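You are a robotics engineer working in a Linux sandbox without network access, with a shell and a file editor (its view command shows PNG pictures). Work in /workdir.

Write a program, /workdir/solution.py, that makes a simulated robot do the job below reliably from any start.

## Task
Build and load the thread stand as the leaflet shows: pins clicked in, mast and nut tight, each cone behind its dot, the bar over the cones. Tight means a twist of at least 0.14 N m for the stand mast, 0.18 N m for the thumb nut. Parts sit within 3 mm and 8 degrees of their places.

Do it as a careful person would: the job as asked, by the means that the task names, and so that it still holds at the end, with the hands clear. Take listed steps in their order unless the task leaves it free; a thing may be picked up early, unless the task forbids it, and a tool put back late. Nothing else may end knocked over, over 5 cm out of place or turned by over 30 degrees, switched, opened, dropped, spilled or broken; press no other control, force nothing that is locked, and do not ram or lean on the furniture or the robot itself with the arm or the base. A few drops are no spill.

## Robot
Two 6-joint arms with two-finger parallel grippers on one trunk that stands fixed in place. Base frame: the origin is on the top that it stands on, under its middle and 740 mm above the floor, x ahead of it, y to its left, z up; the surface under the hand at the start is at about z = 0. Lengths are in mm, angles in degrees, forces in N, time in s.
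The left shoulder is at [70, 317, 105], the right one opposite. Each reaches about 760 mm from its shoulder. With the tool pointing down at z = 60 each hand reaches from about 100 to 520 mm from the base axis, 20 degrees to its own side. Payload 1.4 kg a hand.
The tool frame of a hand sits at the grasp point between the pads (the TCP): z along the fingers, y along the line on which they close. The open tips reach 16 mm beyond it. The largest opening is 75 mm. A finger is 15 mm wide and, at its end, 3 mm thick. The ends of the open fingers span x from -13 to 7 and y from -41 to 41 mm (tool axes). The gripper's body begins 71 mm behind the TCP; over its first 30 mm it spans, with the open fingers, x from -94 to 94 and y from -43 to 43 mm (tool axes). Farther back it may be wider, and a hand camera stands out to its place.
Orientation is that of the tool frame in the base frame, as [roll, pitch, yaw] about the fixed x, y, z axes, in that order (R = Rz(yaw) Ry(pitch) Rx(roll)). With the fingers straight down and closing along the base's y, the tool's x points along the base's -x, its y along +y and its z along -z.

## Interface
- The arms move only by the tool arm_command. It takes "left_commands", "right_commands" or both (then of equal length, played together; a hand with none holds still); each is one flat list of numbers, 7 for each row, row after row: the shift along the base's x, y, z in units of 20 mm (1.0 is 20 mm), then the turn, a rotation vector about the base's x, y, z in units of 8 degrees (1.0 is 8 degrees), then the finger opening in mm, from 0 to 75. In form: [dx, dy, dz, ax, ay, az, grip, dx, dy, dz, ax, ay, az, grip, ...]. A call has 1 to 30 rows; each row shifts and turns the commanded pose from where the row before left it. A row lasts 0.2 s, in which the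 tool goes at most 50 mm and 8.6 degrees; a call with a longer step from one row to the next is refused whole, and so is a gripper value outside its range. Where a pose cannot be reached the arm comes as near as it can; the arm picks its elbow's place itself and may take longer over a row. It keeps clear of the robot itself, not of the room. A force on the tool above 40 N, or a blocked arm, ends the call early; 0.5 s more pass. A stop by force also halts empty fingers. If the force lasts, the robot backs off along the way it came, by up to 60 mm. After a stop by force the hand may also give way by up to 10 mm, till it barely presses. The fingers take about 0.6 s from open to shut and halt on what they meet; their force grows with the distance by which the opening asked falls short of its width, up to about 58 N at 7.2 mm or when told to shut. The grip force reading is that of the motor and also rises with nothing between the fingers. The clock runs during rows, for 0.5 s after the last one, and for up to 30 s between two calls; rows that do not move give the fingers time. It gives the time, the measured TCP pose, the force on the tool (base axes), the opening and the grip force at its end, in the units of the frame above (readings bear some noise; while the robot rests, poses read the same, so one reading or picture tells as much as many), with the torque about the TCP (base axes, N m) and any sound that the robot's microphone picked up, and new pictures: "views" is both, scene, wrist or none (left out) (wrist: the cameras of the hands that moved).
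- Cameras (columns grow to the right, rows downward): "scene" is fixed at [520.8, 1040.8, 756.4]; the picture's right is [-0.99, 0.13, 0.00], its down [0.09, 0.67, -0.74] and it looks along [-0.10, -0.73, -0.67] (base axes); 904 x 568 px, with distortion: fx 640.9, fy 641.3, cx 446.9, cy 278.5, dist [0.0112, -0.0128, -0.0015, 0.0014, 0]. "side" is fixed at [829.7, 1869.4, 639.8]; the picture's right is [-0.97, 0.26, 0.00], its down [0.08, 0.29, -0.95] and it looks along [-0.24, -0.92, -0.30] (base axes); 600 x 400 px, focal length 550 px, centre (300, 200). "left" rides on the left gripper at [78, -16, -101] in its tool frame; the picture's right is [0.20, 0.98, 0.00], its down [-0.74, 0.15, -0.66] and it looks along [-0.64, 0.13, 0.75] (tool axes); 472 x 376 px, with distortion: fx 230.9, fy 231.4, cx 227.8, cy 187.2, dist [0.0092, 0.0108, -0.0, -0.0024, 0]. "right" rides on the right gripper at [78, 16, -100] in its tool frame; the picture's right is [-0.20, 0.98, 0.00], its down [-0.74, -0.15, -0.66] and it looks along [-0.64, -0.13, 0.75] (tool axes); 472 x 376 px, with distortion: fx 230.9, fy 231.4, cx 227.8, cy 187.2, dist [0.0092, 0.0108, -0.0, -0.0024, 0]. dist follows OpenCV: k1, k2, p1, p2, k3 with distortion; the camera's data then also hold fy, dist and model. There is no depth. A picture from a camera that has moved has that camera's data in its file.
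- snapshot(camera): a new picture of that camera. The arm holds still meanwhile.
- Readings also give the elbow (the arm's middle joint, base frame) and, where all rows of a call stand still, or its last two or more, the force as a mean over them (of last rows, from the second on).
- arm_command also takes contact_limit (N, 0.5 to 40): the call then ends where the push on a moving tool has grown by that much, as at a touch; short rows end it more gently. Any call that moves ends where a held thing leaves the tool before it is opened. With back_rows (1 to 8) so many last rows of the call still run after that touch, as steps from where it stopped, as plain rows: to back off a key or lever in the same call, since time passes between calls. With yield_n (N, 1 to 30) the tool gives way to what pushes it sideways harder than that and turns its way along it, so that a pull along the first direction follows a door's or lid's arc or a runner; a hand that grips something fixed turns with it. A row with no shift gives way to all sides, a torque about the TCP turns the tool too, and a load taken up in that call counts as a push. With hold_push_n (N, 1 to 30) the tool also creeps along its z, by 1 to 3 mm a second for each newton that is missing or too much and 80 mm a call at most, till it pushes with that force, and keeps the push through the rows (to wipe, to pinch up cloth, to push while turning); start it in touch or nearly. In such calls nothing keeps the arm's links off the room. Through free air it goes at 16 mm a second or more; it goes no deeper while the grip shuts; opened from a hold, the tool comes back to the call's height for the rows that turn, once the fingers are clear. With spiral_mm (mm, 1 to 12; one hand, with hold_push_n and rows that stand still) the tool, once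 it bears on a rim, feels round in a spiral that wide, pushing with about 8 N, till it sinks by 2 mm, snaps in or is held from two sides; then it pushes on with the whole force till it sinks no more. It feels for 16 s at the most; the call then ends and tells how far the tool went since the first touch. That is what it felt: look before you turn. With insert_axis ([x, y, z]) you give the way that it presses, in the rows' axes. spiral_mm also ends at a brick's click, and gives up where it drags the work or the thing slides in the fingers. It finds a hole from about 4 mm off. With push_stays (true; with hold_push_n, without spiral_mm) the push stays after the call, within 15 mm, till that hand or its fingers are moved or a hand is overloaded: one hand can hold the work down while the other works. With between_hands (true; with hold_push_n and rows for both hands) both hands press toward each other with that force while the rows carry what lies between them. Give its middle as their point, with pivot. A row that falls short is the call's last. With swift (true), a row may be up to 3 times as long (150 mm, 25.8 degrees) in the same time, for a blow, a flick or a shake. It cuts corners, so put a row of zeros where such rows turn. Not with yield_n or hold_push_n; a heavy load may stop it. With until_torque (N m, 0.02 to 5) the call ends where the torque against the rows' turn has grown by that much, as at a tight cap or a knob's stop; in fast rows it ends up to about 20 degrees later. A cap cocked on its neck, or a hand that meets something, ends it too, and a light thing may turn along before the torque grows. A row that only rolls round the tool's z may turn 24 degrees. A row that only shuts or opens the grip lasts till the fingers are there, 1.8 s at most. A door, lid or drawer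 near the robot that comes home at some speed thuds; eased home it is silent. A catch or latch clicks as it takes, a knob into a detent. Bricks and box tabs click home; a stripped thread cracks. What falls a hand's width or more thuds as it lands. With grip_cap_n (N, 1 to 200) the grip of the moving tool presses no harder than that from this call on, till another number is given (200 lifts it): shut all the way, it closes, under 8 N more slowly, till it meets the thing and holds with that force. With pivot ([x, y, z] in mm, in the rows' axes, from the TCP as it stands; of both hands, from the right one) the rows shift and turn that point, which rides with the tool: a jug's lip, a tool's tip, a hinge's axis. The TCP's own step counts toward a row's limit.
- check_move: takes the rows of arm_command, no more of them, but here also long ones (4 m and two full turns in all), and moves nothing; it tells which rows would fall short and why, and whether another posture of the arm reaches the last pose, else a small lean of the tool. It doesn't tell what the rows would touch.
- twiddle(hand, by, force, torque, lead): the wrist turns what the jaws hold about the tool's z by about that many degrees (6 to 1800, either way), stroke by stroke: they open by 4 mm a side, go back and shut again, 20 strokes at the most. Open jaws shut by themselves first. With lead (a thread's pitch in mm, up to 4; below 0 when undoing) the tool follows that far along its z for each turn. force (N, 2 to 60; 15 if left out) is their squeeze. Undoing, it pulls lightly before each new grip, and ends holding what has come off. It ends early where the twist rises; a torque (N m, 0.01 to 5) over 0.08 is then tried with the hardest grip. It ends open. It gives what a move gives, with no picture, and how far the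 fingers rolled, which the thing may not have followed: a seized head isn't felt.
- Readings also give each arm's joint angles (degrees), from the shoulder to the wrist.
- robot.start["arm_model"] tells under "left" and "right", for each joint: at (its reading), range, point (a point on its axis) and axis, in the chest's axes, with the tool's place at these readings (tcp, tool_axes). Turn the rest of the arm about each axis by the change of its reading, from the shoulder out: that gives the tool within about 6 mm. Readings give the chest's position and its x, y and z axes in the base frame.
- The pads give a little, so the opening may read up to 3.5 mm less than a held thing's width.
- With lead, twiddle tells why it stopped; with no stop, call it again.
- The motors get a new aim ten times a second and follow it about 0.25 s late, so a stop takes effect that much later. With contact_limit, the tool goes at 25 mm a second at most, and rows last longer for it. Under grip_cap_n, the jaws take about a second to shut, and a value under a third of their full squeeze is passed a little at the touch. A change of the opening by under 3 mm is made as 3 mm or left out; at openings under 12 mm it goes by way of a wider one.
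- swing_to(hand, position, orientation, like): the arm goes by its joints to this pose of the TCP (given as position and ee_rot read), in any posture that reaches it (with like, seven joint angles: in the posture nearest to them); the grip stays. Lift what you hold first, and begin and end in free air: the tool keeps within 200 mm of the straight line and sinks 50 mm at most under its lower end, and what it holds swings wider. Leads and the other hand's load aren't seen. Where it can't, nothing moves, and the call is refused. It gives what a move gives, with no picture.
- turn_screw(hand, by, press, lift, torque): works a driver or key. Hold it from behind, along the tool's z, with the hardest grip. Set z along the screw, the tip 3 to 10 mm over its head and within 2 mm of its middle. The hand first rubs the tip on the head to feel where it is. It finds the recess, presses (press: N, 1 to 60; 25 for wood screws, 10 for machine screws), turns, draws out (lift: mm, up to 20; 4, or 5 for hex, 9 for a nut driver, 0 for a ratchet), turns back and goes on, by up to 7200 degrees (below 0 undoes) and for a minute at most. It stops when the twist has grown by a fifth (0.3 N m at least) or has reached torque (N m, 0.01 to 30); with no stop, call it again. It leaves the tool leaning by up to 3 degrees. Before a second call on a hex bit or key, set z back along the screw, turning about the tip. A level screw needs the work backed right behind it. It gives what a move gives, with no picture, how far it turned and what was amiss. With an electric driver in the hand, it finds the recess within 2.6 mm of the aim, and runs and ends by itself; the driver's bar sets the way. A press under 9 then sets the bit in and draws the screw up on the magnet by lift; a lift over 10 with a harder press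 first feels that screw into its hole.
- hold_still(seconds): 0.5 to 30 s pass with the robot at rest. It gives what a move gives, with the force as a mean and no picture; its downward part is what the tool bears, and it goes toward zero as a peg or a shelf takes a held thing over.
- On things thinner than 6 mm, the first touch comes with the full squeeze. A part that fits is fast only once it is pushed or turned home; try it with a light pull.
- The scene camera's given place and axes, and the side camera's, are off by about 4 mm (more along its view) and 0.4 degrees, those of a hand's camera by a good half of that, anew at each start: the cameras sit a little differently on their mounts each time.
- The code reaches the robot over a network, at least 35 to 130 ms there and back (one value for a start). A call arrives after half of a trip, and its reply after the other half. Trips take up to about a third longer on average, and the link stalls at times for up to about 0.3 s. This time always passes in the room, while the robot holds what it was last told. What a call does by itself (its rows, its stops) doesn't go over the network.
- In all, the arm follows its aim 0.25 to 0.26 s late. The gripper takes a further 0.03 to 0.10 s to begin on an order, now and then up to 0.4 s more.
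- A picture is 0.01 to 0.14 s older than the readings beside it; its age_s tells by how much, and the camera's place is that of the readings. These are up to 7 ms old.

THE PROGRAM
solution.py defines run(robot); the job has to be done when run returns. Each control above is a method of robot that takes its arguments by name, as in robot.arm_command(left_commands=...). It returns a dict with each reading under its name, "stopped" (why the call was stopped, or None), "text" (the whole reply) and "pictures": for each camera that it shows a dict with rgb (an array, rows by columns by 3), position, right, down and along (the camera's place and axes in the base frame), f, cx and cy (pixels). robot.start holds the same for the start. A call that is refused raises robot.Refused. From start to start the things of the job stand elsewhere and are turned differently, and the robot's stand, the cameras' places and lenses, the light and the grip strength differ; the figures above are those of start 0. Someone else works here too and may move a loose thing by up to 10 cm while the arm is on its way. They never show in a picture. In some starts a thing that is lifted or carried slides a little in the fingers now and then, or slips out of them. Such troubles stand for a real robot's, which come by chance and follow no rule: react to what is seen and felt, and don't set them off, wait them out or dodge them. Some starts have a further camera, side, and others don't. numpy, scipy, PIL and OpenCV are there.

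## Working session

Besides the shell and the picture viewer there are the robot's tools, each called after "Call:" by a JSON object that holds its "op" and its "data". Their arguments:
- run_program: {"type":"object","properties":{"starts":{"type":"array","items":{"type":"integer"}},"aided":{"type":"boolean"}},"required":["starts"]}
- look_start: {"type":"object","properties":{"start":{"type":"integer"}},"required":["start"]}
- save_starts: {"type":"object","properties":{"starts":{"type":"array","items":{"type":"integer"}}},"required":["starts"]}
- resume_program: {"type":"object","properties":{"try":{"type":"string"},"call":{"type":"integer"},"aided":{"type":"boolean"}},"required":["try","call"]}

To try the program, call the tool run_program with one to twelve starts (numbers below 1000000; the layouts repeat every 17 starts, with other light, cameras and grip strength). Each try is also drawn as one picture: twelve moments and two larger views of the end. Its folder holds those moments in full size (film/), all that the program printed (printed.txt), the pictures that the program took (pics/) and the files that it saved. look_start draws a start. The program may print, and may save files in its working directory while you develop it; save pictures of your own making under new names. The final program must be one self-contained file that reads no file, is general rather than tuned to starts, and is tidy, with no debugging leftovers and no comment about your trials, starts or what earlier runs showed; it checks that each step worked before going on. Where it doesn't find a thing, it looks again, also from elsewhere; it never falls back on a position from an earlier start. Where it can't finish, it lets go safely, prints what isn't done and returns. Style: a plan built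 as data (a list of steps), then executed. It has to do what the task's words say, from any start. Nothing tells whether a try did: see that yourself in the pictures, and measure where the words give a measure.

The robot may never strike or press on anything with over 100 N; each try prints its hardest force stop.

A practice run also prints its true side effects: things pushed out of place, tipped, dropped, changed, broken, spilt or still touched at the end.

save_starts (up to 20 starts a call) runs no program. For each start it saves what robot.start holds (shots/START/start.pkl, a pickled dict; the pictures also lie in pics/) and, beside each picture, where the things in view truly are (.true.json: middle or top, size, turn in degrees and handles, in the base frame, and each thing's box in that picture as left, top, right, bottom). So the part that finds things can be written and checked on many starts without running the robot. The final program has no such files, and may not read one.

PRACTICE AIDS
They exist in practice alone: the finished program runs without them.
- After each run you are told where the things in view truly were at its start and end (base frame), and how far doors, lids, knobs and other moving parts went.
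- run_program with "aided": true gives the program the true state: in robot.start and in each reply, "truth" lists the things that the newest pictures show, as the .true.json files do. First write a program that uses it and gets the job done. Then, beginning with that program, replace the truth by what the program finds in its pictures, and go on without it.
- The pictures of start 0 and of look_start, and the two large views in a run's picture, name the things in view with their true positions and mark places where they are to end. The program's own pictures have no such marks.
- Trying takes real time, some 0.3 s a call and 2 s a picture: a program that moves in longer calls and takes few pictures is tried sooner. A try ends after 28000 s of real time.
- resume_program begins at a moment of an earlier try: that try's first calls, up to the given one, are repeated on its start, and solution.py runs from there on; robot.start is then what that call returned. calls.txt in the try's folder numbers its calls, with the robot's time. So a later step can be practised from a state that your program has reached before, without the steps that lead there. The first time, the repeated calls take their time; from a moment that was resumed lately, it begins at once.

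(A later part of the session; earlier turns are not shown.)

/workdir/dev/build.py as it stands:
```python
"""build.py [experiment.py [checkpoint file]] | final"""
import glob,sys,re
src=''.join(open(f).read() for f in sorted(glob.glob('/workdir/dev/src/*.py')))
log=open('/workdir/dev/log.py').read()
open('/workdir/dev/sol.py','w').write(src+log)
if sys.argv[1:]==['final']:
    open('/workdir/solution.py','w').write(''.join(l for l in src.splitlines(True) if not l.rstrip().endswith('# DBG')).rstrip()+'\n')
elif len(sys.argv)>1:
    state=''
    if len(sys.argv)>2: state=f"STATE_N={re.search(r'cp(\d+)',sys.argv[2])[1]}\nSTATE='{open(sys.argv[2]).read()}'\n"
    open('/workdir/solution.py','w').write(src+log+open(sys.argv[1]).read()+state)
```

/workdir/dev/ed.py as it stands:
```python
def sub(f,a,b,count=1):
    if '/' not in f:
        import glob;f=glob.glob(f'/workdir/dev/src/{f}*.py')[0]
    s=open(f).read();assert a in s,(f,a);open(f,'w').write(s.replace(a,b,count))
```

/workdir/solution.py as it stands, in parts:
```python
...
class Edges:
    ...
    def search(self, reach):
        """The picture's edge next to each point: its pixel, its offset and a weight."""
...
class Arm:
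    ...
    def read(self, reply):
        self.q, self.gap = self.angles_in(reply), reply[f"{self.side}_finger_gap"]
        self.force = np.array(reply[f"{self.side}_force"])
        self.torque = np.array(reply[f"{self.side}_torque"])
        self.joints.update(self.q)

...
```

Call:
{"op": "run_program", "data": {"starts": [105,220,224,226,227,228,233,234,235,211,222,231]}}

```text
start 105: the program ran to its end; ended at 17 s after 8 calls; force stops 0; side effects: none; picture: runs/038_start105/film.png
truly, at the start (base frame, mm): cone holder middle [305.0, 410.0, 20.0], turned 8.0 degrees; overlock cone middle [466.0, -304.0, 54.0], turned -100.0 degrees; cone holder middle [290.0, 301.0, 20.0], turned 11.0 degrees; overlock cone middle [357.0, -273.0, 54.0], turned -92.0 degrees; cone holder middle [477.0, 321.0, 20.0], turned -105.0 degrees; overlock cone middle [515.0, -409.0, 54.0], turned -90.0 degrees; cone holder middle [486.0, 204.0, 20.0], turned 158.0 degrees; overlock cone middle [403.0, -417.0, 54.0], turned 41.0 degrees; guide bar middle [231.0, -255.0, 5.0], turned -100.0 degrees; pin cushion middle [310.0, 201.0, 17.0], turned 125.0 degrees; spool pin middle [230.0, 197.0, 51.0], turned -93.0 degrees; spool pin middle [227.0, 150.0, 51.0], turned -93.0 degrees; spool pin middle [224.0, 102.0, 51.0], turned -93.0 degrees; spool pin middle [221.0, 54.0, 51.0], turned -93.0 degrees; stand mast middle [218.0, -2.0, 103.0], turned -93.0 degrees; thumb nut middle [305.0, -99.0, 9.0], turned -102.0 degrees
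truly, at the end (base frame, mm): cone holder middle [305.0, 410.0, 20.0], turned 8.0 degrees; overlock cone middle [466.0, -304.0, 54.0], turned -100.0 degrees; cone holder middle [290.0, 301.0, 20.0], turned 11.0 degrees; overlock cone middle [357.0, -273.0, 54.0], turned -92.0 degrees; cone holder middle [477.0, 321.0, 20.0], turned -105.0 degrees; overlock cone middle [515.0, -409.0, 54.0], turned -90.0 degrees; cone holder middle [486.0, 204.0, 20.0], turned 158.0 degrees; overlock cone middle [403.0, -417.0, 54.0], turned 41.0 degrees; guide bar middle [231.0, -255.0, 5.0], turned -100.0 degrees; pin cushion middle [310.0, 201.0, 17.0], turned 125.0 degrees; spool pin middle [230.0, 197.0, 51.0], turned -93.0 degrees; spool pin middle [227.0, 150.0, 51.0], turned -93.0 degrees; spool pin middle [224.0, 102.0, 51.0], turned -93.0 degrees; spool pin middle [221.0, 54.0, 51.0], turned -93.0 degrees; stand mast middle [218.0, -2.0, 103.0], turned -93.0 degrees; thumb nut middle [305.0, -99.0, 9.0], turned -102.0 degrees

start 220: the program ran to its end; ended at 19 s after 8 calls; force stops 0; side effects: none; picture: runs/038_start220/film.png
truly, at the start (base frame, mm): cone holder middle [182.0, -38.0, 20.0], turned 74.0 degrees; overlock cone middle [487.0, -329.0, 54.0], turned -97.0 degrees; cone holder middle [514.0, 216.0, 20.0], turned -62.0 degrees; overlock cone middle [346.0, -339.0, 54.0], turned -95.0 degrees; cone holder middle [429.0, 157.0, 20.0], turned 97.0 degrees; overlock cone middle [497.0, -437.0, 54.0], turned -104.0 degrees; cone holder middle [298.0, 340.0, 20.0], turned 119.0 degrees; overlock cone middle [357.0, -463.0, 54.0], turned 176.0 degrees; guide bar middle [226.0, -300.0, 5.0], turned -69.0 degrees; pin cushion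 middle [629.0, 287.0, 17.0], turned -122.0 degrees; spool pin middle [263.0, 216.0, 51.0], turned -88.0 degrees; spool pin middle [265.0, 168.0, 51.0], turned -88.0 degrees; spool pin middle [266.0, 120.0, 51.0], turned -88.0 degrees; spool pin middle [268.0, 72.0, 51.0], turned -88.0 degrees; stand mast middle [270.0, 16.0, 103.0], turned -88.0 degrees; thumb nut middle [322.0, -45.0, 9.0], turned -93.0 degrees
truly, at the end (base frame, mm): cone holder middle [182.0, -38.0, 20.0], turned 74.0 degrees; overlock cone middle [487.0, -329.0, 54.0], turned -97.0 degrees; cone holder middle [514.0, 216.0, 20.0], turned -62.0 degrees; overlock cone middle [346.0, -339.0, 54.0], turned -95.0 degrees; cone holder middle [429.0, 157.0, 20.0], turned 97.0 degrees; overlock cone middle [497.0, -437.0, 54.0], turned -104.0 degrees; cone holder middle [298.0, 340.0, 20.0], turned 119.0 degrees; overlock cone middle [357.0, -463.0, 54.0], turned 176.0 degrees; guide bar middle [226.0, -300.0, 5.0], turned -69.0 degrees; pin cushion middle [629.0, 287.0, 17.0], turned -122.0 degrees; spool pin middle [263.0, 216.0, 51.0], turned -88.0 degrees; spool pin middle [265.0, 168.0, 51.0], turned -88.0 degrees; spool pin middle [266.0, 120.0, 51.0], turned -88.0 degrees; spool pin middle [268.0, 72.0, 51.0], turned -88.0 degrees; stand mast middle [270.0, 16.0, 103.0], turned -88.0 degrees; thumb nut middle [322.0, -45.0, 9.0], turned -93.0 degrees

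start 224: the program ran to its end; ended at 16 s after 8 calls; force stops 0; side effects: none; picture: runs/038_start224/film.png
truly, at the start (base frame, mm): cone holder middle [305.0, 410.0, 20.0], turned 8.0 degrees; overlock cone middle [466.0, -304.0, 54.0], turned -100.0 degrees; cone holder middle [290.0, 301.0, 20.0], turned 11.0 degrees; overlock cone middle [357.0, -273.0, 54.0], turned -92.0 degrees; cone holder middle [477.0, 321.0, 20.0], turned -105.0 degrees; overlock cone middle [515.0, -409.0, 54.0], turned -90.0 degrees; cone holder middle [486.0, 204.0, 20.0], turned 158.0 degrees; overlock cone middle [403.0, -417.0, 54.0], turned 41.0 degrees; guide bar middle [231.0, -255.0, 5.0], turned -100.0 degrees; pin cushion middle [310.0, 201.0, 17.0], turned 125.0 degrees; spool pin middle [230.0, 197.0, 51.0], turned -93.0 degrees; spool pin middle [227.0, 150.0, 51.0], turned -93.0 degrees; spool pin middle [224.0, 102.0, 51.0], turned -93.0 degrees; spool pin middle [221.0, 54.0, 51.0], turned -93.0 degrees; stand mast middle [218.0, -2.0, 103.0], turned -93.0 degrees; stand base middle [420.0, -50.0, 21.0], turned -90.0 degrees
truly, at the end (base frame, mm): cone holder middle [305.0, 410.0, 20.0], turned 8.0 degrees; overlock cone middle [466.0, -304.0, 54.0], turned -100.0 degrees; cone holder middle [290.0, 301.0, 20.0], turned 11.0 degrees; overlock cone middle [357.0, -273.0, 54.0], turned -92.0 degrees; cone holder middle [477.0, 321.0, 20.0], turned -105.0 degrees; overlock cone middle [515.0, -409.0, 54.0], turned -90.0 degrees; cone holder middle [486.0, 204.0, 20.0], turned 158.0 degrees; overlock cone middle [403.0, -417.0, 54.0], turned 41.0 degrees; guide bar middle [231.0, -255.0, 5.0], turned -100.0 degrees; pin cushion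 middle [310.0, 201.0, 17.0], turned 125.0 degrees; spool pin middle [230.0, 197.0, 51.0], turned -93.0 degrees; spool pin middle [227.0, 150.0, 51.0], turned -93.0 degrees; spool pin middle [224.0, 102.0, 51.0], turned -93.0 degrees; spool pin middle [221.0, 54.0, 51.0], turned -93.0 degrees; stand mast middle [218.0, -2.0, 103.0], turned -93.0 degrees; thumb nut middle [305.0, -99.0, 9.0], turned -102.0 degrees

start 226: the program ran to its end; ended at 16 s after 8 calls; force stops 0; side effects: none; picture: runs/038_start226/film.png
truly, at the start (base frame, mm): cone holder middle [169.0, -78.0, 20.0], turned 17.0 degrees; overlock cone middle [569.0, -320.0, 54.0], turned -79.0 degrees; cone holder middle [218.0, 361.0, 20.0], turned 58.0 degrees; overlock cone middle [388.0, -347.0, 54.0], turned -101.0 degrees; cone holder middle [422.0, 201.0, 20.0], turned 60.0 degrees; overlock cone middle [460.0, -487.0, 54.0], turned -125.0 degrees; cone holder middle [371.0, 302.0, 20.0], turned 164.0 degrees; overlock cone middle [339.0, -455.0, 54.0], turned -106.0 degrees; guide bar middle [233.0, -324.0, 5.0], turned -85.0 degrees; pin cushion middle [206.0, 103.0, 17.0], turned -180.0 degrees; spool pin middle [295.0, 196.0, 51.0], turned -96.0 degrees; spool pin middle [290.0, 149.0, 51.0], turned -96.0 degrees; spool pin middle [285.0, 101.0, 51.0], turned -96.0 degrees; spool pin middle [279.0, 53.0, 51.0], turned -96.0 degrees; stand mast middle [273.0, -3.0, 103.0], turned -96.0 degrees; thumb nut middle [265.0, -98.0, 9.0], turned -80.0 degrees
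truly, at the end (base frame, mm): cone holder middle [169.0, -78.0, 20.0], turned 17.0 degrees; overlock cone middle [569.0, -320.0, 54.0], turned -79.0 degrees; cone holder middle [218.0, 361.0, 20.0], turned 58.0 degrees; overlock cone middle [388.0, -347.0, 54.0], turned -101.0 degrees; cone holder middle [422.0, 201.0, 20.0], turned 60.0 degrees; overlock cone middle [460.0, -487.0, 54.0], turned -125.0 degrees; cone holder middle [371.0, 302.0, 20.0], turned 164.0 degrees; overlock cone middle [339.0, -455.0, 54.0], turned -106.0 degrees; guide bar middle [233.0, -324.0, 5.0], turned -85.0 degrees; pin cushion middle [206.0, 103.0, 17.0], turned -180.0 degrees; spool pin middle [295.0, 196.0, 51.0], turned -96.0 degrees; spool pin middle [290.0, 149.0, 51.0], turned -96.0 degrees; spool pin middle [285.0, 101.0, 51.0], turned -96.0 degrees; spool pin middle [279.0, 53.0, 51.0], turned -96.0 degrees; stand mast middle [273.0, -3.0, 103.0], turned -96.0 degrees; thumb nut middle [265.0, -98.0, 9.0], turned -80.0 degrees

start 227: the program ran to its end; ended at 16 s after 8 calls; force stops 0; side effects: none; picture: runs/038_start227/film.png
truly, at the start (base frame, mm): cone holder middle [419.0, 292.0, 20.0], turned -39.0 degrees; overlock cone middle [546.0, -251.0, 54.0], turned -72.0 degrees; cone holder middle [451.0, 402.0, 20.0], turned -113.0 degrees; overlock cone middle [344.0, -224.0, 54.0], turned -101.0 degrees; cone holder middle [518.0, 318.0, 20.0], turned 176.0 degrees; overlock cone middle [581.0, -357.0, 54.0], turned 34.0 degrees; cone holder middle [318.0, 442.0, 20.0], turned -102.0 degrees; overlock cone middle [396.0, -378.0, 54.0], turned 159.0 degrees; guide bar middle [257.0, -223.0, 5.0], turned -88.0 degrees; pin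 cushion middle [236.0, 309.0, 17.0], turned -133.0 degrees; spool pin middle [149.0, 165.0, 51.0], turned -80.0 degrees; spool pin middle [157.0, 118.0, 51.0], turned -80.0 degrees; spool pin middle [166.0, 71.0, 51.0], turned -80.0 degrees; spool pin middle [175.0, 23.0, 51.0], turned -80.0 degrees; stand mast middle [185.0, -32.0, 103.0], turned -80.0 degrees; thumb nut middle [315.0, -97.0, 9.0], turned 172.0 degrees
truly, at the end (base frame, mm): cone holder middle [419.0, 292.0, 20.0], turned -39.0 degrees; overlock cone middle [546.0, -251.0, 54.0], turned -72.0 degrees; cone holder middle [451.0, 402.0, 20.0], turned -113.0 degrees; overlock cone middle [344.0, -224.0, 54.0], turned -101.0 degrees; cone holder middle [518.0, 318.0, 20.0], turned 176.0 degrees; overlock cone middle [581.0, -357.0, 54.0], turned 34.0 degrees; cone holder middle [318.0, 442.0, 20.0], turned -102.0 degrees; overlock cone middle [396.0, -378.0, 54.0], turned 159.0 degrees; guide bar middle [257.0, -223.0, 5.0], turned -88.0 degrees; pin cushion middle [236.0, 309.0, 17.0], turned -133.0 degrees; spool pin middle [149.0, 165.0, 51.0], turned -80.0 degrees; spool pin middle [157.0, 118.0, 51.0], turned -80.0 degrees; spool pin middle [166.0, 71.0, 51.0], turned -80.0 degrees; spool pin middle [175.0, 23.0, 51.0], turned -80.0 degrees; stand mast middle [185.0, -32.0, 103.0], turned -80.0 degrees; thumb nut middle [315.0, -97.0, 9.0], turned 172.0 degrees

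start 228: the program ran to its end; ended at 16 s after 8 calls; force stops 0; side effects: none; picture: runs/038_start228/film.png
truly, at the start (base frame, mm): cone holder middle [347.0, 289.0, 20.0], turned 112.0 degrees; overlock cone middle [447.0, -348.0, 54.0], turned -77.0 degrees; cone holder middle [429.0, 132.0, 20.0], turned 24.0 degrees; overlock cone middle [328.0, -344.0, 54.0], turned -81.0 degrees; cone holder middle [550.0, 182.0, 20.0], turned 151.0 degrees; overlock cone middle [468.0, -442.0, 54.0], turned -108.0 degrees; cone holder middle [642.0, 287.0, 20.0], turned -127.0 degrees; overlock cone middle [375.0, -447.0, 54.0], turned -105.0 degrees; guide bar middle [197.0, -308.0, 5.0], turned -105.0 degrees; pin cushion middle [106.0, 153.0, 17.0], turned 120.0 degrees; spool pin middle [236.0, 199.0, 51.0], turned -82.0 degrees; spool pin middle [242.0, 152.0, 51.0], turned -82.0 degrees; spool pin middle [248.0, 104.0, 51.0], turned -82.0 degrees; spool pin middle [255.0, 57.0, 51.0], turned -82.0 degrees; stand mast middle [262.0, 1.0, 103.0], turned -82.0 degrees; thumb nut middle [310.0, -193.0, 9.0], turned -94.0 degrees
truly, at the end (base frame, mm): cone holder middle [347.0, 289.0, 20.0], turned 112.0 degrees; overlock cone middle [447.0, -348.0, 54.0], turned -77.0 degrees; cone holder middle [429.0, 132.0, 20.0], turned 24.0 degrees; overlock cone middle [328.0, -344.0, 54.0], turned -81.0 degrees; cone holder middle [550.0, 182.0, 20.0], turned 151.0 degrees; overlock cone middle [468.0, -442.0, 54.0], turned -108.0 degrees; cone holder middle [642.0, 287.0, 20.0], turned -127.0 degrees; overlock cone middle [375.0, -447.0, 54.0], turned -105.0 degrees; guide bar middle [197.0, -308.0, 5.0], turned -105.0 degrees; pin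 cushion middle [106.0, 153.0, 17.0], turned 120.0 degrees; spool pin middle [236.0, 199.0, 51.0], turned -82.0 degrees; spool pin middle [242.0, 152.0, 51.0], turned -82.0 degrees; spool pin middle [248.0, 104.0, 51.0], turned -82.0 degrees; spool pin middle [255.0, 57.0, 51.0], turned -82.0 degrees; stand mast middle [262.0, 1.0, 103.0], turned -82.0 degrees; thumb nut middle [310.0, -193.0, 9.0], turned -94.0 degrees

start 233: the program ran to its end; ended at 18 s after 8 calls; force stops 0; side effects: none; picture: runs/038_start233/film.png
truly, at the start (base frame, mm): cone holder middle [69.0, 91.0, 20.0], turned 38.0 degrees; overlock cone middle [481.0, -337.0, 54.0], turned -123.0 degrees; cone holder middle [356.0, 317.0, 20.0], turned 63.0 degrees; overlock cone middle [327.0, -326.0, 54.0], turned -97.0 degrees; cone holder middle [437.0, 181.0, 20.0], turned 75.0 degrees; overlock cone middle [467.0, -457.0, 54.0], turned -82.0 degrees; cone holder middle [572.0, 247.0, 20.0], turned -132.0 degrees; overlock cone middle [359.0, -431.0, 54.0], turned 77.0 degrees; guide bar middle [163.0, -243.0, 5.0], turned -85.0 degrees; pin cushion middle [209.0, 233.0, 17.0], turned 67.0 degrees; spool pin middle [294.0, 137.0, 51.0], turned -89.0 degrees; spool pin middle [296.0, 89.0, 51.0], turned -89.0 degrees; spool pin middle [297.0, 41.0, 51.0], turned -89.0 degrees; spool pin middle [298.0, -7.0, 51.0], turned -89.0 degrees; stand mast middle [299.0, -63.0, 103.0], turned -89.0 degrees; thumb nut middle [276.0, -173.0, 9.0], turned -90.0 degrees
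truly, at the end (base frame, mm): cone holder middle [69.0, 91.0, 20.0], turned 38.0 degrees; overlock cone middle [481.0, -337.0, 54.0], turned -123.0 degrees; cone holder middle [356.0, 317.0, 20.0], turned 63.0 degrees; overlock cone middle [327.0, -326.0, 54.0], turned -97.0 degrees; cone holder middle [437.0, 181.0, 20.0], turned 75.0 degrees; overlock cone middle [467.0, -457.0, 54.0], turned -82.0 degrees; cone holder middle [572.0, 247.0, 20.0], turned -132.0 degrees; overlock cone middle [359.0, -431.0, 54.0], turned 77.0 degrees; guide bar middle [163.0, -243.0, 5.0], turned -85.0 degrees; pin cushion middle [209.0, 233.0, 17.0], turned 67.0 degrees; spool pin middle [294.0, 137.0, 51.0], turned -89.0 degrees; spool pin middle [296.0, 89.0, 51.0], turned -89.0 degrees; spool pin middle [297.0, 41.0, 51.0], turned -89.0 degrees; spool pin middle [298.0, -7.0, 51.0], turned -89.0 degrees; stand mast middle [299.0, -63.0, 103.0], turned -89.0 degrees; thumb nut middle [276.0, -173.0, 9.0], turned -90.0 degrees

start 234: the program ran to its end; ended at 17 s after 8 calls; force stops 0; side effects: none; picture: runs/038_start234/film.png
truly, at the start (base frame, mm): cone holder middle [181.0, 242.0, 20.0], turned -132.0 degrees; overlock cone middle [461.0, -330.0, 54.0], turned -100.0 degrees; cone holder middle [183.0, -89.0, 20.0], turned -126.0 degrees; overlock cone middle [354.0, -360.0, 54.0], turned -110.0 degrees; cone holder middle [513.0, 166.0, 20.0], turned -89.0 degrees; overlock cone middle [557.0, -418.0, 54.0], turned -107.0 degrees; cone holder middle [389.0, 177.0, 20.0], turned -148.0 degrees; overlock cone middle [397.0, -460.0, 54.0], turned -91.0 degrees; guide bar middle [193.0, -311.0, 5.0], turned -92.0 degrees; pin cushion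 middle [406.0, 367.0, 17.0], turned 142.0 degrees; spool pin middle [287.0, 171.0, 51.0], turned -90.0 degrees; spool pin middle [287.0, 123.0, 51.0], turned -90.0 degrees; spool pin middle [288.0, 75.0, 51.0], turned -90.0 degrees; spool pin middle [288.0, 27.0, 51.0], turned -90.0 degrees; stand mast middle [289.0, -29.0, 103.0], turned -90.0 degrees; thumb nut middle [286.0, -222.0, 9.0], turned -71.0 degrees
truly, at the end (base frame, mm): cone holder middle [181.0, 242.0, 20.0], turned -132.0 degrees; overlock cone middle [461.0, -330.0, 54.0], turned -100.0 degrees; cone holder middle [183.0, -89.0, 20.0], turned -126.0 degrees; overlock cone middle [354.0, -360.0, 54.0], turned -110.0 degrees; cone holder middle [513.0, 166.0, 20.0], turned -89.0 degrees; overlock cone middle [557.0, -418.0, 54.0], turned -107.0 degrees; cone holder middle [389.0, 177.0, 20.0], turned -148.0 degrees; overlock cone middle [397.0, -460.0, 54.0], turned -91.0 degrees; guide bar middle [193.0, -311.0, 5.0], turned -92.0 degrees; pin cushion middle [406.0, 367.0, 17.0], turned 142.0 degrees; spool pin middle [287.0, 171.0, 51.0], turned -90.0 degrees; spool pin middle [287.0, 123.0, 51.0], turned -90.0 degrees; spool pin middle [288.0, 75.0, 51.0], turned -90.0 degrees; spool pin middle [288.0, 27.0, 51.0], turned -90.0 degrees; stand mast middle [289.0, -29.0, 103.0], turned -90.0 degrees; thumb nut middle [286.0, -222.0, 9.0], turned -71.0 degrees

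start 235: the program ran to its end; ended at 33 s after 12 calls; force stops 0; side effects: none; picture: runs/038_start235/film.png
truly, at the start (base frame, mm): cone holder middle [197.0, -9.0, 20.0], turned -150.0 degrees; overlock cone middle [464.0, -462.0, 54.0], turned -102.0 degrees; cone holder middle [125.0, 165.0, 20.0], turned 40.0 degrees; overlock cone middle [368.0, -452.0, 54.0], turned 109.0 degrees; cone holder middle [437.0, 69.0, 20.0], turned 134.0 degrees; overlock cone middle [438.0, -565.0, 54.0], turned -86.0 degrees; cone holder middle [609.0, 137.0, 20.0], turned 179.0 degrees; overlock cone middle [349.0, -549.0, 54.0], turned -107.0 degrees; guide bar middle [205.0, -416.0, 5.0], turned -83.0 degrees; pin cushion middle [303.0, 217.0, 17.0], turned 23.0 degrees; spool pin middle [310.0, 104.0, 51.0], turned -91.0 degrees; spool pin middle [309.0, 56.0, 51.0], turned -91.0 degrees; spool pin middle [309.0, 8.0, 51.0], turned -91.0 degrees; spool pin middle [308.0, -40.0, 51.0], turned -91.0 degrees; stand mast middle [307.0, -96.0, 103.0], turned -91.0 degrees; thumb nut middle [303.0, -249.0, 9.0], turned -70.0 degrees
truly, at the end (base frame, mm): cone holder middle [197.0, -9.0, 20.0], turned -150.0 degrees; overlock cone middle [464.0, -462.0, 54.0], turned -102.0 degrees; cone holder middle [125.0, 165.0, 20.0], turned 40.0 degrees; overlock cone middle [368.0, -452.0, 54.0], turned 109.0 degrees; cone holder middle [437.0, 69.0, 20.0], turned 134.0 degrees; overlock cone middle [438.0, -565.0, 54.0], turned -86.0 degrees; cone holder middle [609.0, 137.0, 20.0], turned 179.0 degrees; overlock cone middle [349.0, -549.0, 54.0], turned -107.0 degrees; guide bar middle [205.0, -416.0, 5.0], turned -83.0 degrees; pin cushion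 middle [303.0, 217.0, 17.0], turned 23.0 degrees; spool pin middle [310.0, 104.0, 51.0], turned -91.0 degrees; spool pin middle [309.0, 56.0, 51.0], turned -91.0 degrees; spool pin middle [309.0, 8.0, 51.0], turned -91.0 degrees; spool pin middle [308.0, -40.0, 51.0], turned -91.0 degrees; stand mast middle [307.0, -96.0, 103.0], turned -91.0 degrees; thumb nut middle [303.0, -249.0, 9.0], turned -70.0 degrees

start 211: the program ran to its end; ended at 18 s after 8 calls; force stops 0; side effects: none; picture: runs/038_start211/film.png
truly, at the start (base frame, mm): cone holder middle [347.0, 289.0, 20.0], turned 112.0 degrees; overlock cone middle [447.0, -348.0, 54.0], turned -77.0 degrees; cone holder middle [429.0, 132.0, 20.0], turned 24.0 degrees; overlock cone middle [328.0, -344.0, 54.0], turned -81.0 degrees; cone holder middle [550.0, 182.0, 20.0], turned 151.0 degrees; overlock cone middle [468.0, -442.0, 54.0], turned -108.0 degrees; cone holder middle [642.0, 287.0, 20.0], turned -127.0 degrees; overlock cone middle [375.0, -447.0, 54.0], turned -105.0 degrees; guide bar middle [197.0, -308.0, 5.0], turned -105.0 degrees; pin cushion middle [106.0, 153.0, 17.0], turned 120.0 degrees; spool pin middle [236.0, 199.0, 51.0], turned -82.0 degrees; spool pin middle [242.0, 152.0, 51.0], turned -82.0 degrees; spool pin middle [248.0, 104.0, 51.0], turned -82.0 degrees; spool pin middle [255.0, 57.0, 51.0], turned -82.0 degrees; stand mast middle [262.0, 1.0, 103.0], turned -82.0 degrees; thumb nut middle [310.0, -193.0, 9.0], turned -94.0 degrees
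truly, at the end (base frame, mm): cone holder middle [347.0, 289.0, 20.0], turned 112.0 degrees; overlock cone middle [447.0, -348.0, 54.0], turned -77.0 degrees; cone holder middle [429.0, 132.0, 20.0], turned 24.0 degrees; overlock cone middle [328.0, -344.0, 54.0], turned -81.0 degrees; cone holder middle [550.0, 182.0, 20.0], turned 151.0 degrees; overlock cone middle [468.0, -442.0, 54.0], turned -108.0 degrees; cone holder middle [642.0, 287.0, 20.0], turned -127.0 degrees; overlock cone middle [375.0, -447.0, 54.0], turned -105.0 degrees; guide bar middle [197.0, -308.0, 5.0], turned -105.0 degrees; pin cushion middle [106.0, 153.0, 17.0], turned 120.0 degrees; spool pin middle [236.0, 199.0, 51.0], turned -82.0 degrees; spool pin middle [242.0, 152.0, 51.0], turned -82.0 degrees; spool pin middle [248.0, 104.0, 51.0], turned -82.0 degrees; spool pin middle [255.0, 57.0, 51.0], turned -82.0 degrees; stand mast middle [262.0, 1.0, 103.0], turned -82.0 degrees; thumb nut middle [310.0, -193.0, 9.0], turned -94.0 degrees

start 222: the program ran to its end; ended at 21 s after 8 calls; force stops 0; side effects: none; picture: runs/038_start222/film.png
truly, at the start (base frame, mm): cone holder middle [459.0, 161.0, 20.0], turned -58.0 degrees; overlock cone middle [429.0, -355.0, 54.0], turned -110.0 degrees; cone holder middle [169.0, -30.0, 20.0], turned 58.0 degrees; overlock cone middle [328.0, -342.0, 54.0], turned -10.0 degrees; cone holder middle [642.0, 208.0, 20.0], turned 44.0 degrees; overlock cone middle [526.0, -469.0, 54.0], turned -69.0 degrees; cone holder middle [149.0, 177.0, 20.0], turned -143.0 degrees; overlock cone middle [329.0, -438.0, 54.0], turned -106.0 degrees; guide bar middle [187.0, -247.0, 5.0], turned -92.0 degrees; pin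 cushion middle [201.0, 67.0, 17.0], turned 5.0 degrees; spool pin middle [308.0, 161.0, 51.0], turned -98.0 degrees; spool pin middle [301.0, 113.0, 51.0], turned -98.0 degrees; spool pin middle [295.0, 66.0, 51.0], turned -98.0 degrees; spool pin middle [289.0, 18.0, 51.0], turned -98.0 degrees; stand mast middle [281.0, -37.0, 103.0], turned -98.0 degrees; thumb nut middle [282.0, -126.0, 9.0], turned -72.0 degrees
truly, at the end (base frame, mm): cone holder middle [459.0, 161.0, 20.0], turned -58.0 degrees; overlock cone middle [429.0, -355.0, 54.0], turned -110.0 degrees; cone holder middle [169.0, -30.0, 20.0], turned 58.0 degrees; overlock cone middle [328.0, -342.0, 54.0], turned -10.0 degrees; cone holder middle [642.0, 208.0, 20.0], turned 44.0 degrees; overlock cone middle [526.0, -469.0, 54.0], turned -69.0 degrees; cone holder middle [149.0, 177.0, 20.0], turned -143.0 degrees; overlock cone middle [329.0, -438.0, 54.0], turned -106.0 degrees; guide bar middle [187.0, -247.0, 5.0], turned -92.0 degrees; pin cushion middle [201.0, 67.0, 17.0], turned 5.0 degrees; spool pin middle [308.0, 161.0, 51.0], turned -98.0 degrees; spool pin middle [301.0, 113.0, 51.0], turned -98.0 degrees; spool pin middle [295.0, 66.0, 51.0], turned -98.0 degrees; spool pin middle [289.0, 18.0, 51.0], turned -98.0 degrees; stand mast middle [281.0, -37.0, 103.0], turned -98.0 degrees; thumb nut middle [282.0, -126.0, 9.0], turned -72.0 degrees

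start 231: the program ran to its end; ended at 15 s after 8 calls; force stops 0; side effects: none; picture: runs/038_start231/film.png
truly, at the start (base frame, mm): cone holder middle [164.0, 106.0, 20.0], turned 168.0 degrees; overlock cone middle [449.0, -395.0, 54.0], turned -135.0 degrees; cone holder middle [421.0, 93.0, 20.0], turned 31.0 degrees; overlock cone middle [358.0, -389.0, 54.0], turned -83.0 degrees; cone holder middle [176.0, -10.0, 20.0], turned 148.0 degrees; overlock cone middle [539.0, -473.0, 54.0], turned -87.0 degrees; cone holder middle [443.0, 279.0, 20.0], turned -125.0 degrees; overlock cone middle [346.0, -503.0, 54.0], turned -140.0 degrees; guide bar middle [169.0, -280.0, 5.0], turned -87.0 degrees; pin cushion middle [429.0, 171.0, 17.0], turned -87.0 degrees; spool pin middle [265.0, 100.0, 51.0], turned -90.0 degrees; spool pin middle [265.0, 52.0, 51.0], turned -90.0 degrees; spool pin middle [265.0, 4.0, 51.0], turned -90.0 degrees; spool pin middle [265.0, -44.0, 51.0], turned -90.0 degrees; stand mast middle [265.0, -100.0, 103.0], turned -90.0 degrees; thumb nut middle [254.0, -250.0, 9.0], turned -111.0 degrees
truly, at the end (base frame, mm): cone holder middle [164.0, 106.0, 20.0], turned 168.0 degrees; overlock cone middle [449.0, -395.0, 54.0], turned -135.0 degrees; cone holder middle [421.0, 93.0, 20.0], turned 31.0 degrees; overlock cone middle [358.0, -389.0, 54.0], turned -83.0 degrees; cone holder middle [176.0, -10.0, 20.0], turned 148.0 degrees; overlock cone middle [539.0, -473.0, 54.0], turned -87.0 degrees; cone holder middle [443.0, 279.0, 20.0], turned -125.0 degrees; overlock cone middle [346.0, -503.0, 54.0], turned -140.0 degrees; guide bar middle [169.0, -280.0, 5.0], turned -87.0 degrees; pin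 cushion middle [429.0, 171.0, 17.0], turned -87.0 degrees; spool pin middle [265.0, 100.0, 51.0], turned -90.0 degrees; spool pin middle [265.0, 52.0, 51.0], turned -90.0 degrees; spool pin middle [265.0, 4.0, 51.0], turned -90.0 degrees; spool pin middle [265.0, -44.0, 51.0], turned -90.0 degrees; stand mast middle [265.0, -100.0, 103.0], turned -90.0 degrees; thumb nut middle [254.0, -250.0, 9.0], turned -111.0 degrees
```

```bash
cd /workdir && cat > tmp/t96.py <<'EOF'
import sys,glob,json,re,numpy as np
for d in sorted(glob.glob(f'runs/{sys.argv[1]}_start*')):
    n=int(d.split('start')[1]); tr={}
    for s in glob.glob('shots/*'):
        if int(s.split('/')[1])%17==n%17:
            for x in json.load(open(s+'/pics/000_scene.true.json'))['things']: tr[(x['name'],tuple(x['centre']))]=1
    errs=[]
    for l in open(d+'/notes.txt'):
        m=re.search(r'THING (.*?) \[(.*?)\]',l)
        if m:
            k=m[1].split()[-1];p=np.array(m[2].replace(',',' ').split(),float)
            e=[np.hypot(*(p[:2]-c[:2])) for nm,c in tr if nm.split()[-1]==k]
            if e: errs.append(round(min(e)))
    print(n,len(errs),max(errs or [0]),open(d+'/printed.txt').read().strip()[:100])
EOF
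python3 tmp/t96.py 038; python3 dev/build.py final && python3 dev/lint.py solution.py; cp solution.py bak/final_039.py; cp -r dev/src bak/src_039
```

```text
105 16 4 
211 16 4 
220 16 4 
222 16 7 
224 16 5 
226 16 6 
227 16 5 
228 16 4 
231 16 4 
233 16 4 
234 16 6 
235 16 5 
```

```bash
cd /workdir && cat runs/034_start100/printed.txt; head -5 runs/034_start100/calls.txt; grep -v "# DBG" dev/src/90_plan.py; grep -v "# DBG" dev/src/85_fasten.py
```

```text
The thread stand is built and loaded.
1 2.9 s arm_command
2 5.4 s arm_command
3 5.5 s snapshot
4 14.0 s arm_command
5 14.0 s snapshot
# ---------------------------------------------------------------- the plan

@dataclass(frozen=True)
class Step:
    """A part and its place on the plate."""
    kind: str
    foot: tuple  # in the plate's frame
    mouth: float  # how far above its place the part meets what guides it there
    fastening: str = None
    dot: int = None  # the dot whose colour the part has to have

    def __str__(self):
        return f"the {self.kind} at {self.foot[1]:.0f} mm along the row"


PIN_FOOT, FLANGE = 16.0, 4.0
PIN_TOP, BAR_FOOT = PIN_FOOT + PIN_LENGTH, BOSS_TOP + MAST_SHOULDER
PLAN = [
    Step("mast", (ROW_X, 0, BOSS_TOP), STUD_TOP - BOSS_TOP, "screw"),
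    *(Step("pin", (ROW_X, y, PIN_FOOT), BOSS_TOP - PIN_FOOT, "click") for y in STATIONS),
    *(Step("holder", (ROW_X, y, BOSS_TOP), PIN_TOP - BOSS_TOP) for y in STATIONS),
    *(Step("cone", (ROW_X, STATIONS[k], BOSS_TOP + FLANGE), PIN_TOP - BOSS_TOP - FLANGE, "centre", k)
      for k in (1, 2, 0, 3)),
    Step("bar", (ROW_X, 0, BAR_FOOT), MAST_LENGTH - MAST_SHOULDER, "swivel"),
    Step("nut", (ROW_X, 0, BAR_FOOT + 10), MAST_LENGTH - MAST_SHOULDER - 10, "screw"),
    Step("cushion", (RING_X, 0, PLATE_TOP), 7.2),
]
ATTEMPTS = 8


class Job(Builder):
    """Carries out the plan."""

    def __init__(self, robot):
        super().__init__(robot)
        self.carry, self.source = None, None  # the carry under way, and where its thing came from
        self.fastened, self.done = set(), set()  # steps before and after their inspection

    def part_at(self, step):
        """The part that is believed to be at a step's place, if any."""
        return next((t for t in self.things if t.kind == step.kind and t.parent is self.plate
                     and norm(t.value[:2, 3] - step.foot[:2]) < 15), None)

    def seat_reaches(self, step, thing):
        """The reaches for putting a part at its place; a fallen one is stood on the table first."""
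        if fallen(thing):
            spots = itertools.islice(free_spots(self, thing, (), pose()), 25)
            return puts(self, thing, grip_for(thing), spots)
        if thing.parent is self.plate:
            yaws = [bearing(thing.value[:3, 0])]
        else:
            yaws = range(0, 180, 15) if step.fastening == "swivel" else [0]
        places = [Fixed(self.plate, self.plate.pose() @ pose(step.foot, yaw=yaw)) for yaw in yaws]
        return puts(self, thing, grip_for(thing), places, step.mouth + HOVER,
                    30 * (step.fastening == "screw"))

    def choose(self, step, later):
        """The carry for a step that leaves the best ones for the later steps of its kind; if none
        is good, the first carry of a relay."""
        colour = None if step.dot is None else self.dots[step.dot]
        parts = [t for t in self.all(step.kind, colour) if t.parent is not self.plate]
        parts = [t for t in parts if fallen(t)][:1] or parts
        steps = [step] + [s for s in later if (s.kind, s.dot) == (step.kind, step.dot)][:len(parts) - 1]
        if not parts:
            raise Trouble(f"there is no {step.kind} left")
        seats = [self.seat_reaches(s, parts[0]) for s in steps]
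        carries = [[best_carry(part, reach, seat) for seat in seats] for part, reach in
                   ((part, takes(self, part, grip_for(part), part)) for part in parts)]
        order = max(itertools.permutations(carries, len(steps)),
                    key=lambda rows: sum(np.clip(row[k].merit, -8, 9) for k, row in enumerate(rows)))
        best = order[0][0]
        merit, thing = best.merit, best.thing
        if merit < 0 and thing.parent is self.table:
            merit, best = max((merit + 3, best), relay(self, thing, seats[0]), key=lambda entry: entry[0])
        if merit < -25:
            raise Blocked(f"no arm can bring the {step.kind} to its place", thing)
        return best

    def pick_up(self, step, later):
        self.review()
        self.carry = carry = self.choose(step, later)
        self.source = Fixed(carry.thing.parent, carry.thing.pose())
        self.take(carry.thing, carry.take)

    def give_back(self):
        """Put the held thing where it came from."""
        self.set_down(replace(self.carry.take, place=self.source),
                      (RACK_TOP - RACK_FLOOR) * (self.source.parent is self.rack))

    def take_anew(self, step, thing):
        """Grasp a part that is at its place but not yet fastened there."""
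        options = self.seat_reaches(step, thing)
        self.carry = best_carry(thing, options, options)
        reach, self.source = self.carry.take, self.carry.take.place
        if reach.merit < -25:
            raise Trouble(f"no arm can get at the {thing.name}")
        self.grasp(thing, reach)

    def fasten(self, step, reach, thing):
        self.lower(reach)
        if step.kind == "mast" and self.source.parent is not self.plate and self.offset(reach)[2] < 2.2:
            raise Trouble("the mast has gone down beside its stud")
        if step.fastening == "click":
            self.click(reach)
        if step.fastening == "centre":
            self.centre(reach)
        height = self.offset(reach)[2] if step.fastening == "screw" else 0
        play = 1.2 if step.fastening == "centre" else 0.4
        self.settle_in(reach, height, spread(play, 1.5, 0.5, 3 * bool(thing.shape.slabs)))
        if step.fastening == "screw":
            self.screw(reach, thing, step.foot[2])
        if step.fastening == "click" and "snap" not in self.sounds:
            raise Trouble(f"the {thing.name} did not click")
        self.fastened.add(step)
        self.let_go(reach)

    def inspect(self, step, thing):
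        """Make sure by sight that a part sits at its place."""
        view = self.look(self.busy.side)
        for _ in range(3):
            self.reconsider(view, [thing], thing, spread(z=10), 0.12)
            count, share = view.support[thing]
            if count >= 15 and share > 0.55 * thing.plainness:
                break
            view = self.overlook(list(self.arms.values()), thing.at([thing.shape.height * UP]), [1.0])
        else:
            raise Astray(thing)
        if norm(thing.value[:3, 3] - step.foot) > 2.7:
            self.fastened.discard(step)
            self.sounds = ""
            raise Trouble(f"the {thing.name} does not sit right")

    def perform(self, step, later):
        """Do a step, or what is left of it."""
        while step not in self.fastened or not self.part_at(step):
            self.fastened.discard(step)
            if self.part_at(step):
                self.take_anew(step, self.part_at(step))
            else:
                if not (self.carry and self.carry.put.arm.held):
                    self.pick_up(step, later)
                reach = self.carry.put
                if reach.place.parent is self.table:
                    self.set_down(reach)
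                    continue
                self.enter(reach, step.mouth)
            self.fasten(step, self.carry.put, self.carry.thing)
        self.inspect(step, self.part_at(step))
        if step.fastening == "swivel":
            self.swivel(self.part_at(step))
        self.done.add(step)

    def recover(self, trouble):
        """Get the hand into free air, and find what has gone astray."""
        arm = self.busy
        if isinstance(trouble, Slipped):
            trouble.thing.hand_over(self.table)
            arm.held = None
        if trouble.thing:
            self.lost = self.rack if trouble.thing.parent is self.rack else trouble.thing
        self.back_off(arm)
        if isinstance(trouble, Blocked) and arm.held:
            self.give_back()
        if self.lost:
            thing, before = self.lost, self.lost.at()
            places = [Fixed(thing.parent, thing.pose())]
            if self.carry and self.carry.thing is thing:
                places += [self.source, self.carry.put.place]
            self.seek(thing, [place for place in places if place.parent is not self.table])
            if isinstance(trouble, Astray) and norm(thing.at() - before) < 4:
                trouble.thing.plainness *= 0.6

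    def achieve(self, step, later):
        trouble = None
        for _ in range(ATTEMPTS):
            try:
                if trouble:
                    self.recover(trouble)
                return self.perform(step, later)
            except Trouble as new:
                trouble = new
        raise trouble

    def work_off(self, pending):
        """Do steps in their order; one whose part is hemmed in waits for the others of its kind."""
        postponed = set()
        while pending:
            step = pending.pop(0)
            try:
                self.achieve(step, pending)
            except Blocked:
                peers = sum(other.kind == step.kind for other in pending)
                if not peers or step in postponed or any(arm.held for arm in self.arms.values()):
                    raise
                postponed.add(step)
                pending.insert(peers, step)

    def audit(self, plan):
        """Look the finished stand over; if the nut has dragged the bar along, both are to do again."""
        bar, = self.all("bar")
        self.belief.loosen(bar.index, spread(yaw=5))
        self.look("scene")
        holes = bar.at([(0, y, 0) for y in STATIONS])
        self.overlook(list(self.arms.values()), holes, np.ones(len(holes)))
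        if abs(self.skew(bar)) > 6:
            self.done -= {step for step in plan if step.kind in ("bar", "nut")}
            self.fastened -= {step for step in plan if step.kind == "nut"}

    def stand_back(self):
        """Give back what a hand still holds, and draw both hands away."""
        for arm in self.arms.values():
            with contextlib.suppress(Trouble):
                if arm.held:
                    self.back_off(arm)
                    self.give_back()
            with contextlib.suppress(Trouble):
                if arm.held:
                    self.drop_gently(arm)
                if arm.refuge is not None:
                    self.back_off(arm)
                built = [t.at() for t in self.things if t.parent is self.plate]
                self.make_way(arm, np.vstack([self.other(arm).balls()[:, :3], *built]))

    def execute(self, plan):
        try:
            self.survey()
            for _ in range(3):
                self.work_off([step for step in plan if step not in self.done])
                self.audit(plan)
                if self.done == set(plan):
                    break
        except (Trouble, ValueError, cv2.error) as trouble:
            print(f"Giving up: {trouble}.")
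        finally:
            self.stand_back()
            undone = [str(step) for step in plan if step not in self.done]
            print("Not done: " + "; ".join(undone) if undone else "The thread stand is built and loaded.")


def run(robot):
    Job(robot).execute(PLAN)
# ---------------------------------------------------------------- fastening

TIGHT = {"mast": 0.14, "nut": 0.18}  # N m
TWIST_MARGIN = 0.08
# Points on the edges of the shut fingers, from their tip back.
PUSHER = np.array([(0, 0, 17.0)] + [(x, side * y, z) for z, far, y in
                                    ((17, -5, 3), (11, -10.5, 4), (5, -16, 5), (-1, -21.5, 6), (-7, -27, 7))
                                    for x in (5, far) for side in (-1, 1)])


class Builder(Handler):
    """Fastens the parts that are in their places."""

    def arc(self, reach, thing, start, end, lift=0.0, **options):
        """Turn the hand about a thing's axis from one spin to another, lifted on the way."""
        spins = np.linspace(start, end, 2 + int(abs(end - start) / 5))[1:]
        poses = np.array([reach.tool(thing, spin) for spin in spins])
        poses[:-3, 2, 3] += lift
        self.follow(reach.arm, reach.arm.angles_for(poses), **options)

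    def stroke_ends(self, reach, thing):
        """The spins between which the hand can turn freely about a thing."""
        space = Space(self, reach.arm, reach.gap, work=(thing, thing.pose()))
        ends = []
        for sense in (1, -1):
            spins = reach.spin + sense * np.arange(0, 61, 5)
            merit = comfort(space, np.array([reach.tool(thing, spin) for spin in spins]))
            free = np.cumprod(merit[1:] >= min(0, reach.merit - 2)).sum()
            ends.append(spins[max(free, 3)])
        return ends

    def screw(self, reach, thing, seat):
        """Turn a part clockwise, stroke by stroke, till two strokes in a row end against its seat.
        The squeeze is such that the pads slip before the thread comes to harm."""
        arm, grip, spin = reach.arm, reach.grip, reach.spin
        first, last = self.stroke_ends(reach, thing)
        idle, tight, squeeze = [], 0, grip.squeeze
        for stroke in range(45):
            push = 2 * (stroke < 3)
            self.arc(reach, thing, spin, last, pace=16 if tight or push else 28, push=push)
            twist = arm.torque[2] - np.median(idle or [0.1])
            tight = tight + 1 if twist > TIGHT[thing.kind] + TWIST_MARGIN else 0
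            if not tight and twist > 0.15:
                squeeze += 5
            if push or twist > 0.1:
                self.relax(arm)
            self.set_grip(arm, grip.loose)
            spin = reach.spin if tight == 2 else min(last + 30, first) if tight else first
            self.arc(reach, thing, last, spin, 4, pace=38)
            idle.append(-arm.torque[2])
            self.belief.loosen(thing.index, spread(z=0.5))
            self.expect(arm, thing, 0.3)
            if tight == 2:
                if thing.value[2, 3] > seat + 2.5:
                    raise Trouble(f"the {thing.name} binds above its seat")
                return
            self.settle(arm, reach.tool(thing, spin), 2, 1.5)
            self.close_on(reach, thing, squeeze)
        raise Trouble(f"the {thing.name} does not get tight")

    def centre(self, reach):
        """Set a part that has some play down again till it stands in the middle of its place."""
        for allowed in np.linspace(0.9, 1.8, 11):
            self.check_hold(reach.arm)
            if norm(self.offset(reach)[:2]) < allowed:
                return
            height = max(self.offset(reach)[2], 0)
            self.steer(reach.arm, self.holding_at(reach, height + 9))
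            self.alight(reach.arm, self.holding_at(reach, height + 4))
            self.lower(reach)

    def skew(self, bar):
        """By how much the bar is turned from the row of the cones."""
        return wrap(bearing((inv(self.plate.pose()) @ bar.pose())[:3, 0]), 180)

    def shove(self, bar, turn):
        """The arm and the tool's poses with which shut fingers best turn the bar on the mast."""
        best, T = (-99.0, None, None), bar.pose()
        turns = np.linspace(-4 * np.sign(turn), turn, 3 + int(abs(turn) / 5))
        for arm in self.arms.values():
            spaces = [Space(self, arm, 0, alone=True, work=(bar, T @ pose(yaw=turns[k] + 5 * np.sign(turn))))
                      for k in (0, -1)]
            for end, lean in itertools.product((-125, -95, 95, 125), (20, 30, 40)):
                side = np.sign(end * turn)
                poses = []
                for P in (T @ pose(yaw=angle) for angle in turns):
                    tip = carry(P, (side * 11, end, -7))
                    heading = bearing(tip - arm_base(arm.side))
                    tool = tool_pose((0, 0, 0), heading, lean)
                    finger = carry(tool, PUSHER)
                    finger = finger[finger[:, 2] < finger[:, 2].min() + 17]
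                    out = side * P[:3, 0]
                    poses.append(shifted(tool, tip - finger[0] - out * ((finger - finger[0]) @ out).min()))
                poses = np.array([shifted(poses[0], 35 * UP), *poses, shifted(poses[-1], 35 * UP)])
                merit = min(comfort(spaces[0], poses[:2]).min(), comfort(spaces[1], poses[-2:]).min(),
                            ease(arm.angles_for(poses)).min() + 6) + 0.03 * abs(end) \
                    + 4 * (unit(poses[-2, :3, 2] * [1, 1, 0]) @ -out)
                best = max(best, (merit, arm, poses), key=lambda entry: entry[0])
        if best[0] < -30:
            raise Trouble("no arm can turn the bar")
        return best[1:]

    def swivel(self, bar):
        """Push the bar round till it lies over the cones."""
        for allowed in np.linspace(1.5, 4, 7):
            self.look("scene")
            skew = self.skew(bar)
            if abs(skew) < allowed:
                return
            turn = -skew * (0.92 if abs(skew) > 15 else 1)
            arm, poses = self.shove(bar, turn)
            self.travel(arm, arm.angles_for(poses[0])[0], 0)
            self.look(arm.side)
            self.steer(arm, poses[1])
            self.follow(arm, arm.angles_for(poses[2:-1]), 4)
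            bar.value = bar.value @ pose(yaw=turn)
            self.belief.loosen(bar.index, spread(0.2, 0, 0.5, 4))
            self.steer(arm, poses[-3])
            self.steer(arm, shifted(arm.tool.pose(), 35 * UP))
            self.look(arm.side)
        raise Trouble("the bar does not stay over the cones")

    def click(self, reach):
        """Press a part down harder and harder till it clicks home."""
        arm, rest = reach.arm, reach.arm.aim
        for _ in range(14):
            if ("snap" in self.sounds or arm.force[2] > 33
                    or self.play(arm, arm.aim + np.outer((0.5, 1), arm.give(arm.q, 3)))):
                break
        self.play(arm, rows_along(arm.side, arm.aim, [rest], 20))
```

```bash
cd /workdir && grep -n "trouble = new" -B3 -A3 dev/src/90_plan.py; grep -n "binds above" -B3 -A3 dev/src/85_fasten.py; grep -n "^class Trouble" -A32 dev/src/*.py | cut -d- -f3-
```

```text
182-                    self.recover(trouble)
183-                return self.perform(step, later)
184-            except Trouble as new:
185:                trouble = new
186-        raise trouble
187-
188-    def work_off(self, pending):
53-            self.expect(arm, thing, 0.3)
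54-            if tight == 2:
55-                if thing.value[2, 3] > seat + 2.5:
56:                    raise Trouble(f"the {thing.name} binds above its seat")
57-                return
58-            self.settle(arm, reach.tool(thing, spin), 2, 1.5)
59-            self.close_on(reach, thing, squeeze)
dev/src/00_head.py:23:class Trouble(Exception):
    """A part of a step did not work out; thing is what then has to be looked for, if anything."""

    def __init__(self, text, thing=None):
        super().__init__(text)
        self.thing = thing


class Blocked(Trouble):
    """There is no clear way for an arm."""


class Astray(Trouble):
    """A thing is not where it was believed to be."""

    def __init__(self, thing):
        super().__init__(f"the {thing.name} is not where it was", thing)


class Slipped(Trouble):
    """The held thing has left the fingers."""

    def __init__(self, thing):
        super().__init__(f"the {thing.name} has slipped out of the fingers", thing)


# ---------------------------------------------------------------- rigid motions

def rot(vector):
    return cv2.Rodrigues(np.array(vector, float))[0]


def rotvec(R):
```

```bash
cd /workdir && cat > tmp/ed98.py <<'EOF'
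import sys; sys.path.insert(0,'dev')
from ed import sub
sub('90','''            except Trouble as new:
                trouble = new
''','''            except Trouble as new:
                print(f"Setback with {step}: {new}.")
                trouble = new
''')
sub('85','''binds above its seat")
                return
''','''binds above its seat")
                print(f"The {thing.name} is tight at {twist:.2f} N m.")
                return
''')
EOF
python3 tmp/ed98.py; python3 dev/build.py; python3 dev/build.py final && python3 dev/lint.py solution.py; cp solution.py bak/final_039.py; rm -r bak/src_039; cp -r dev/src bak/src_039
```

```text
(no output)
```

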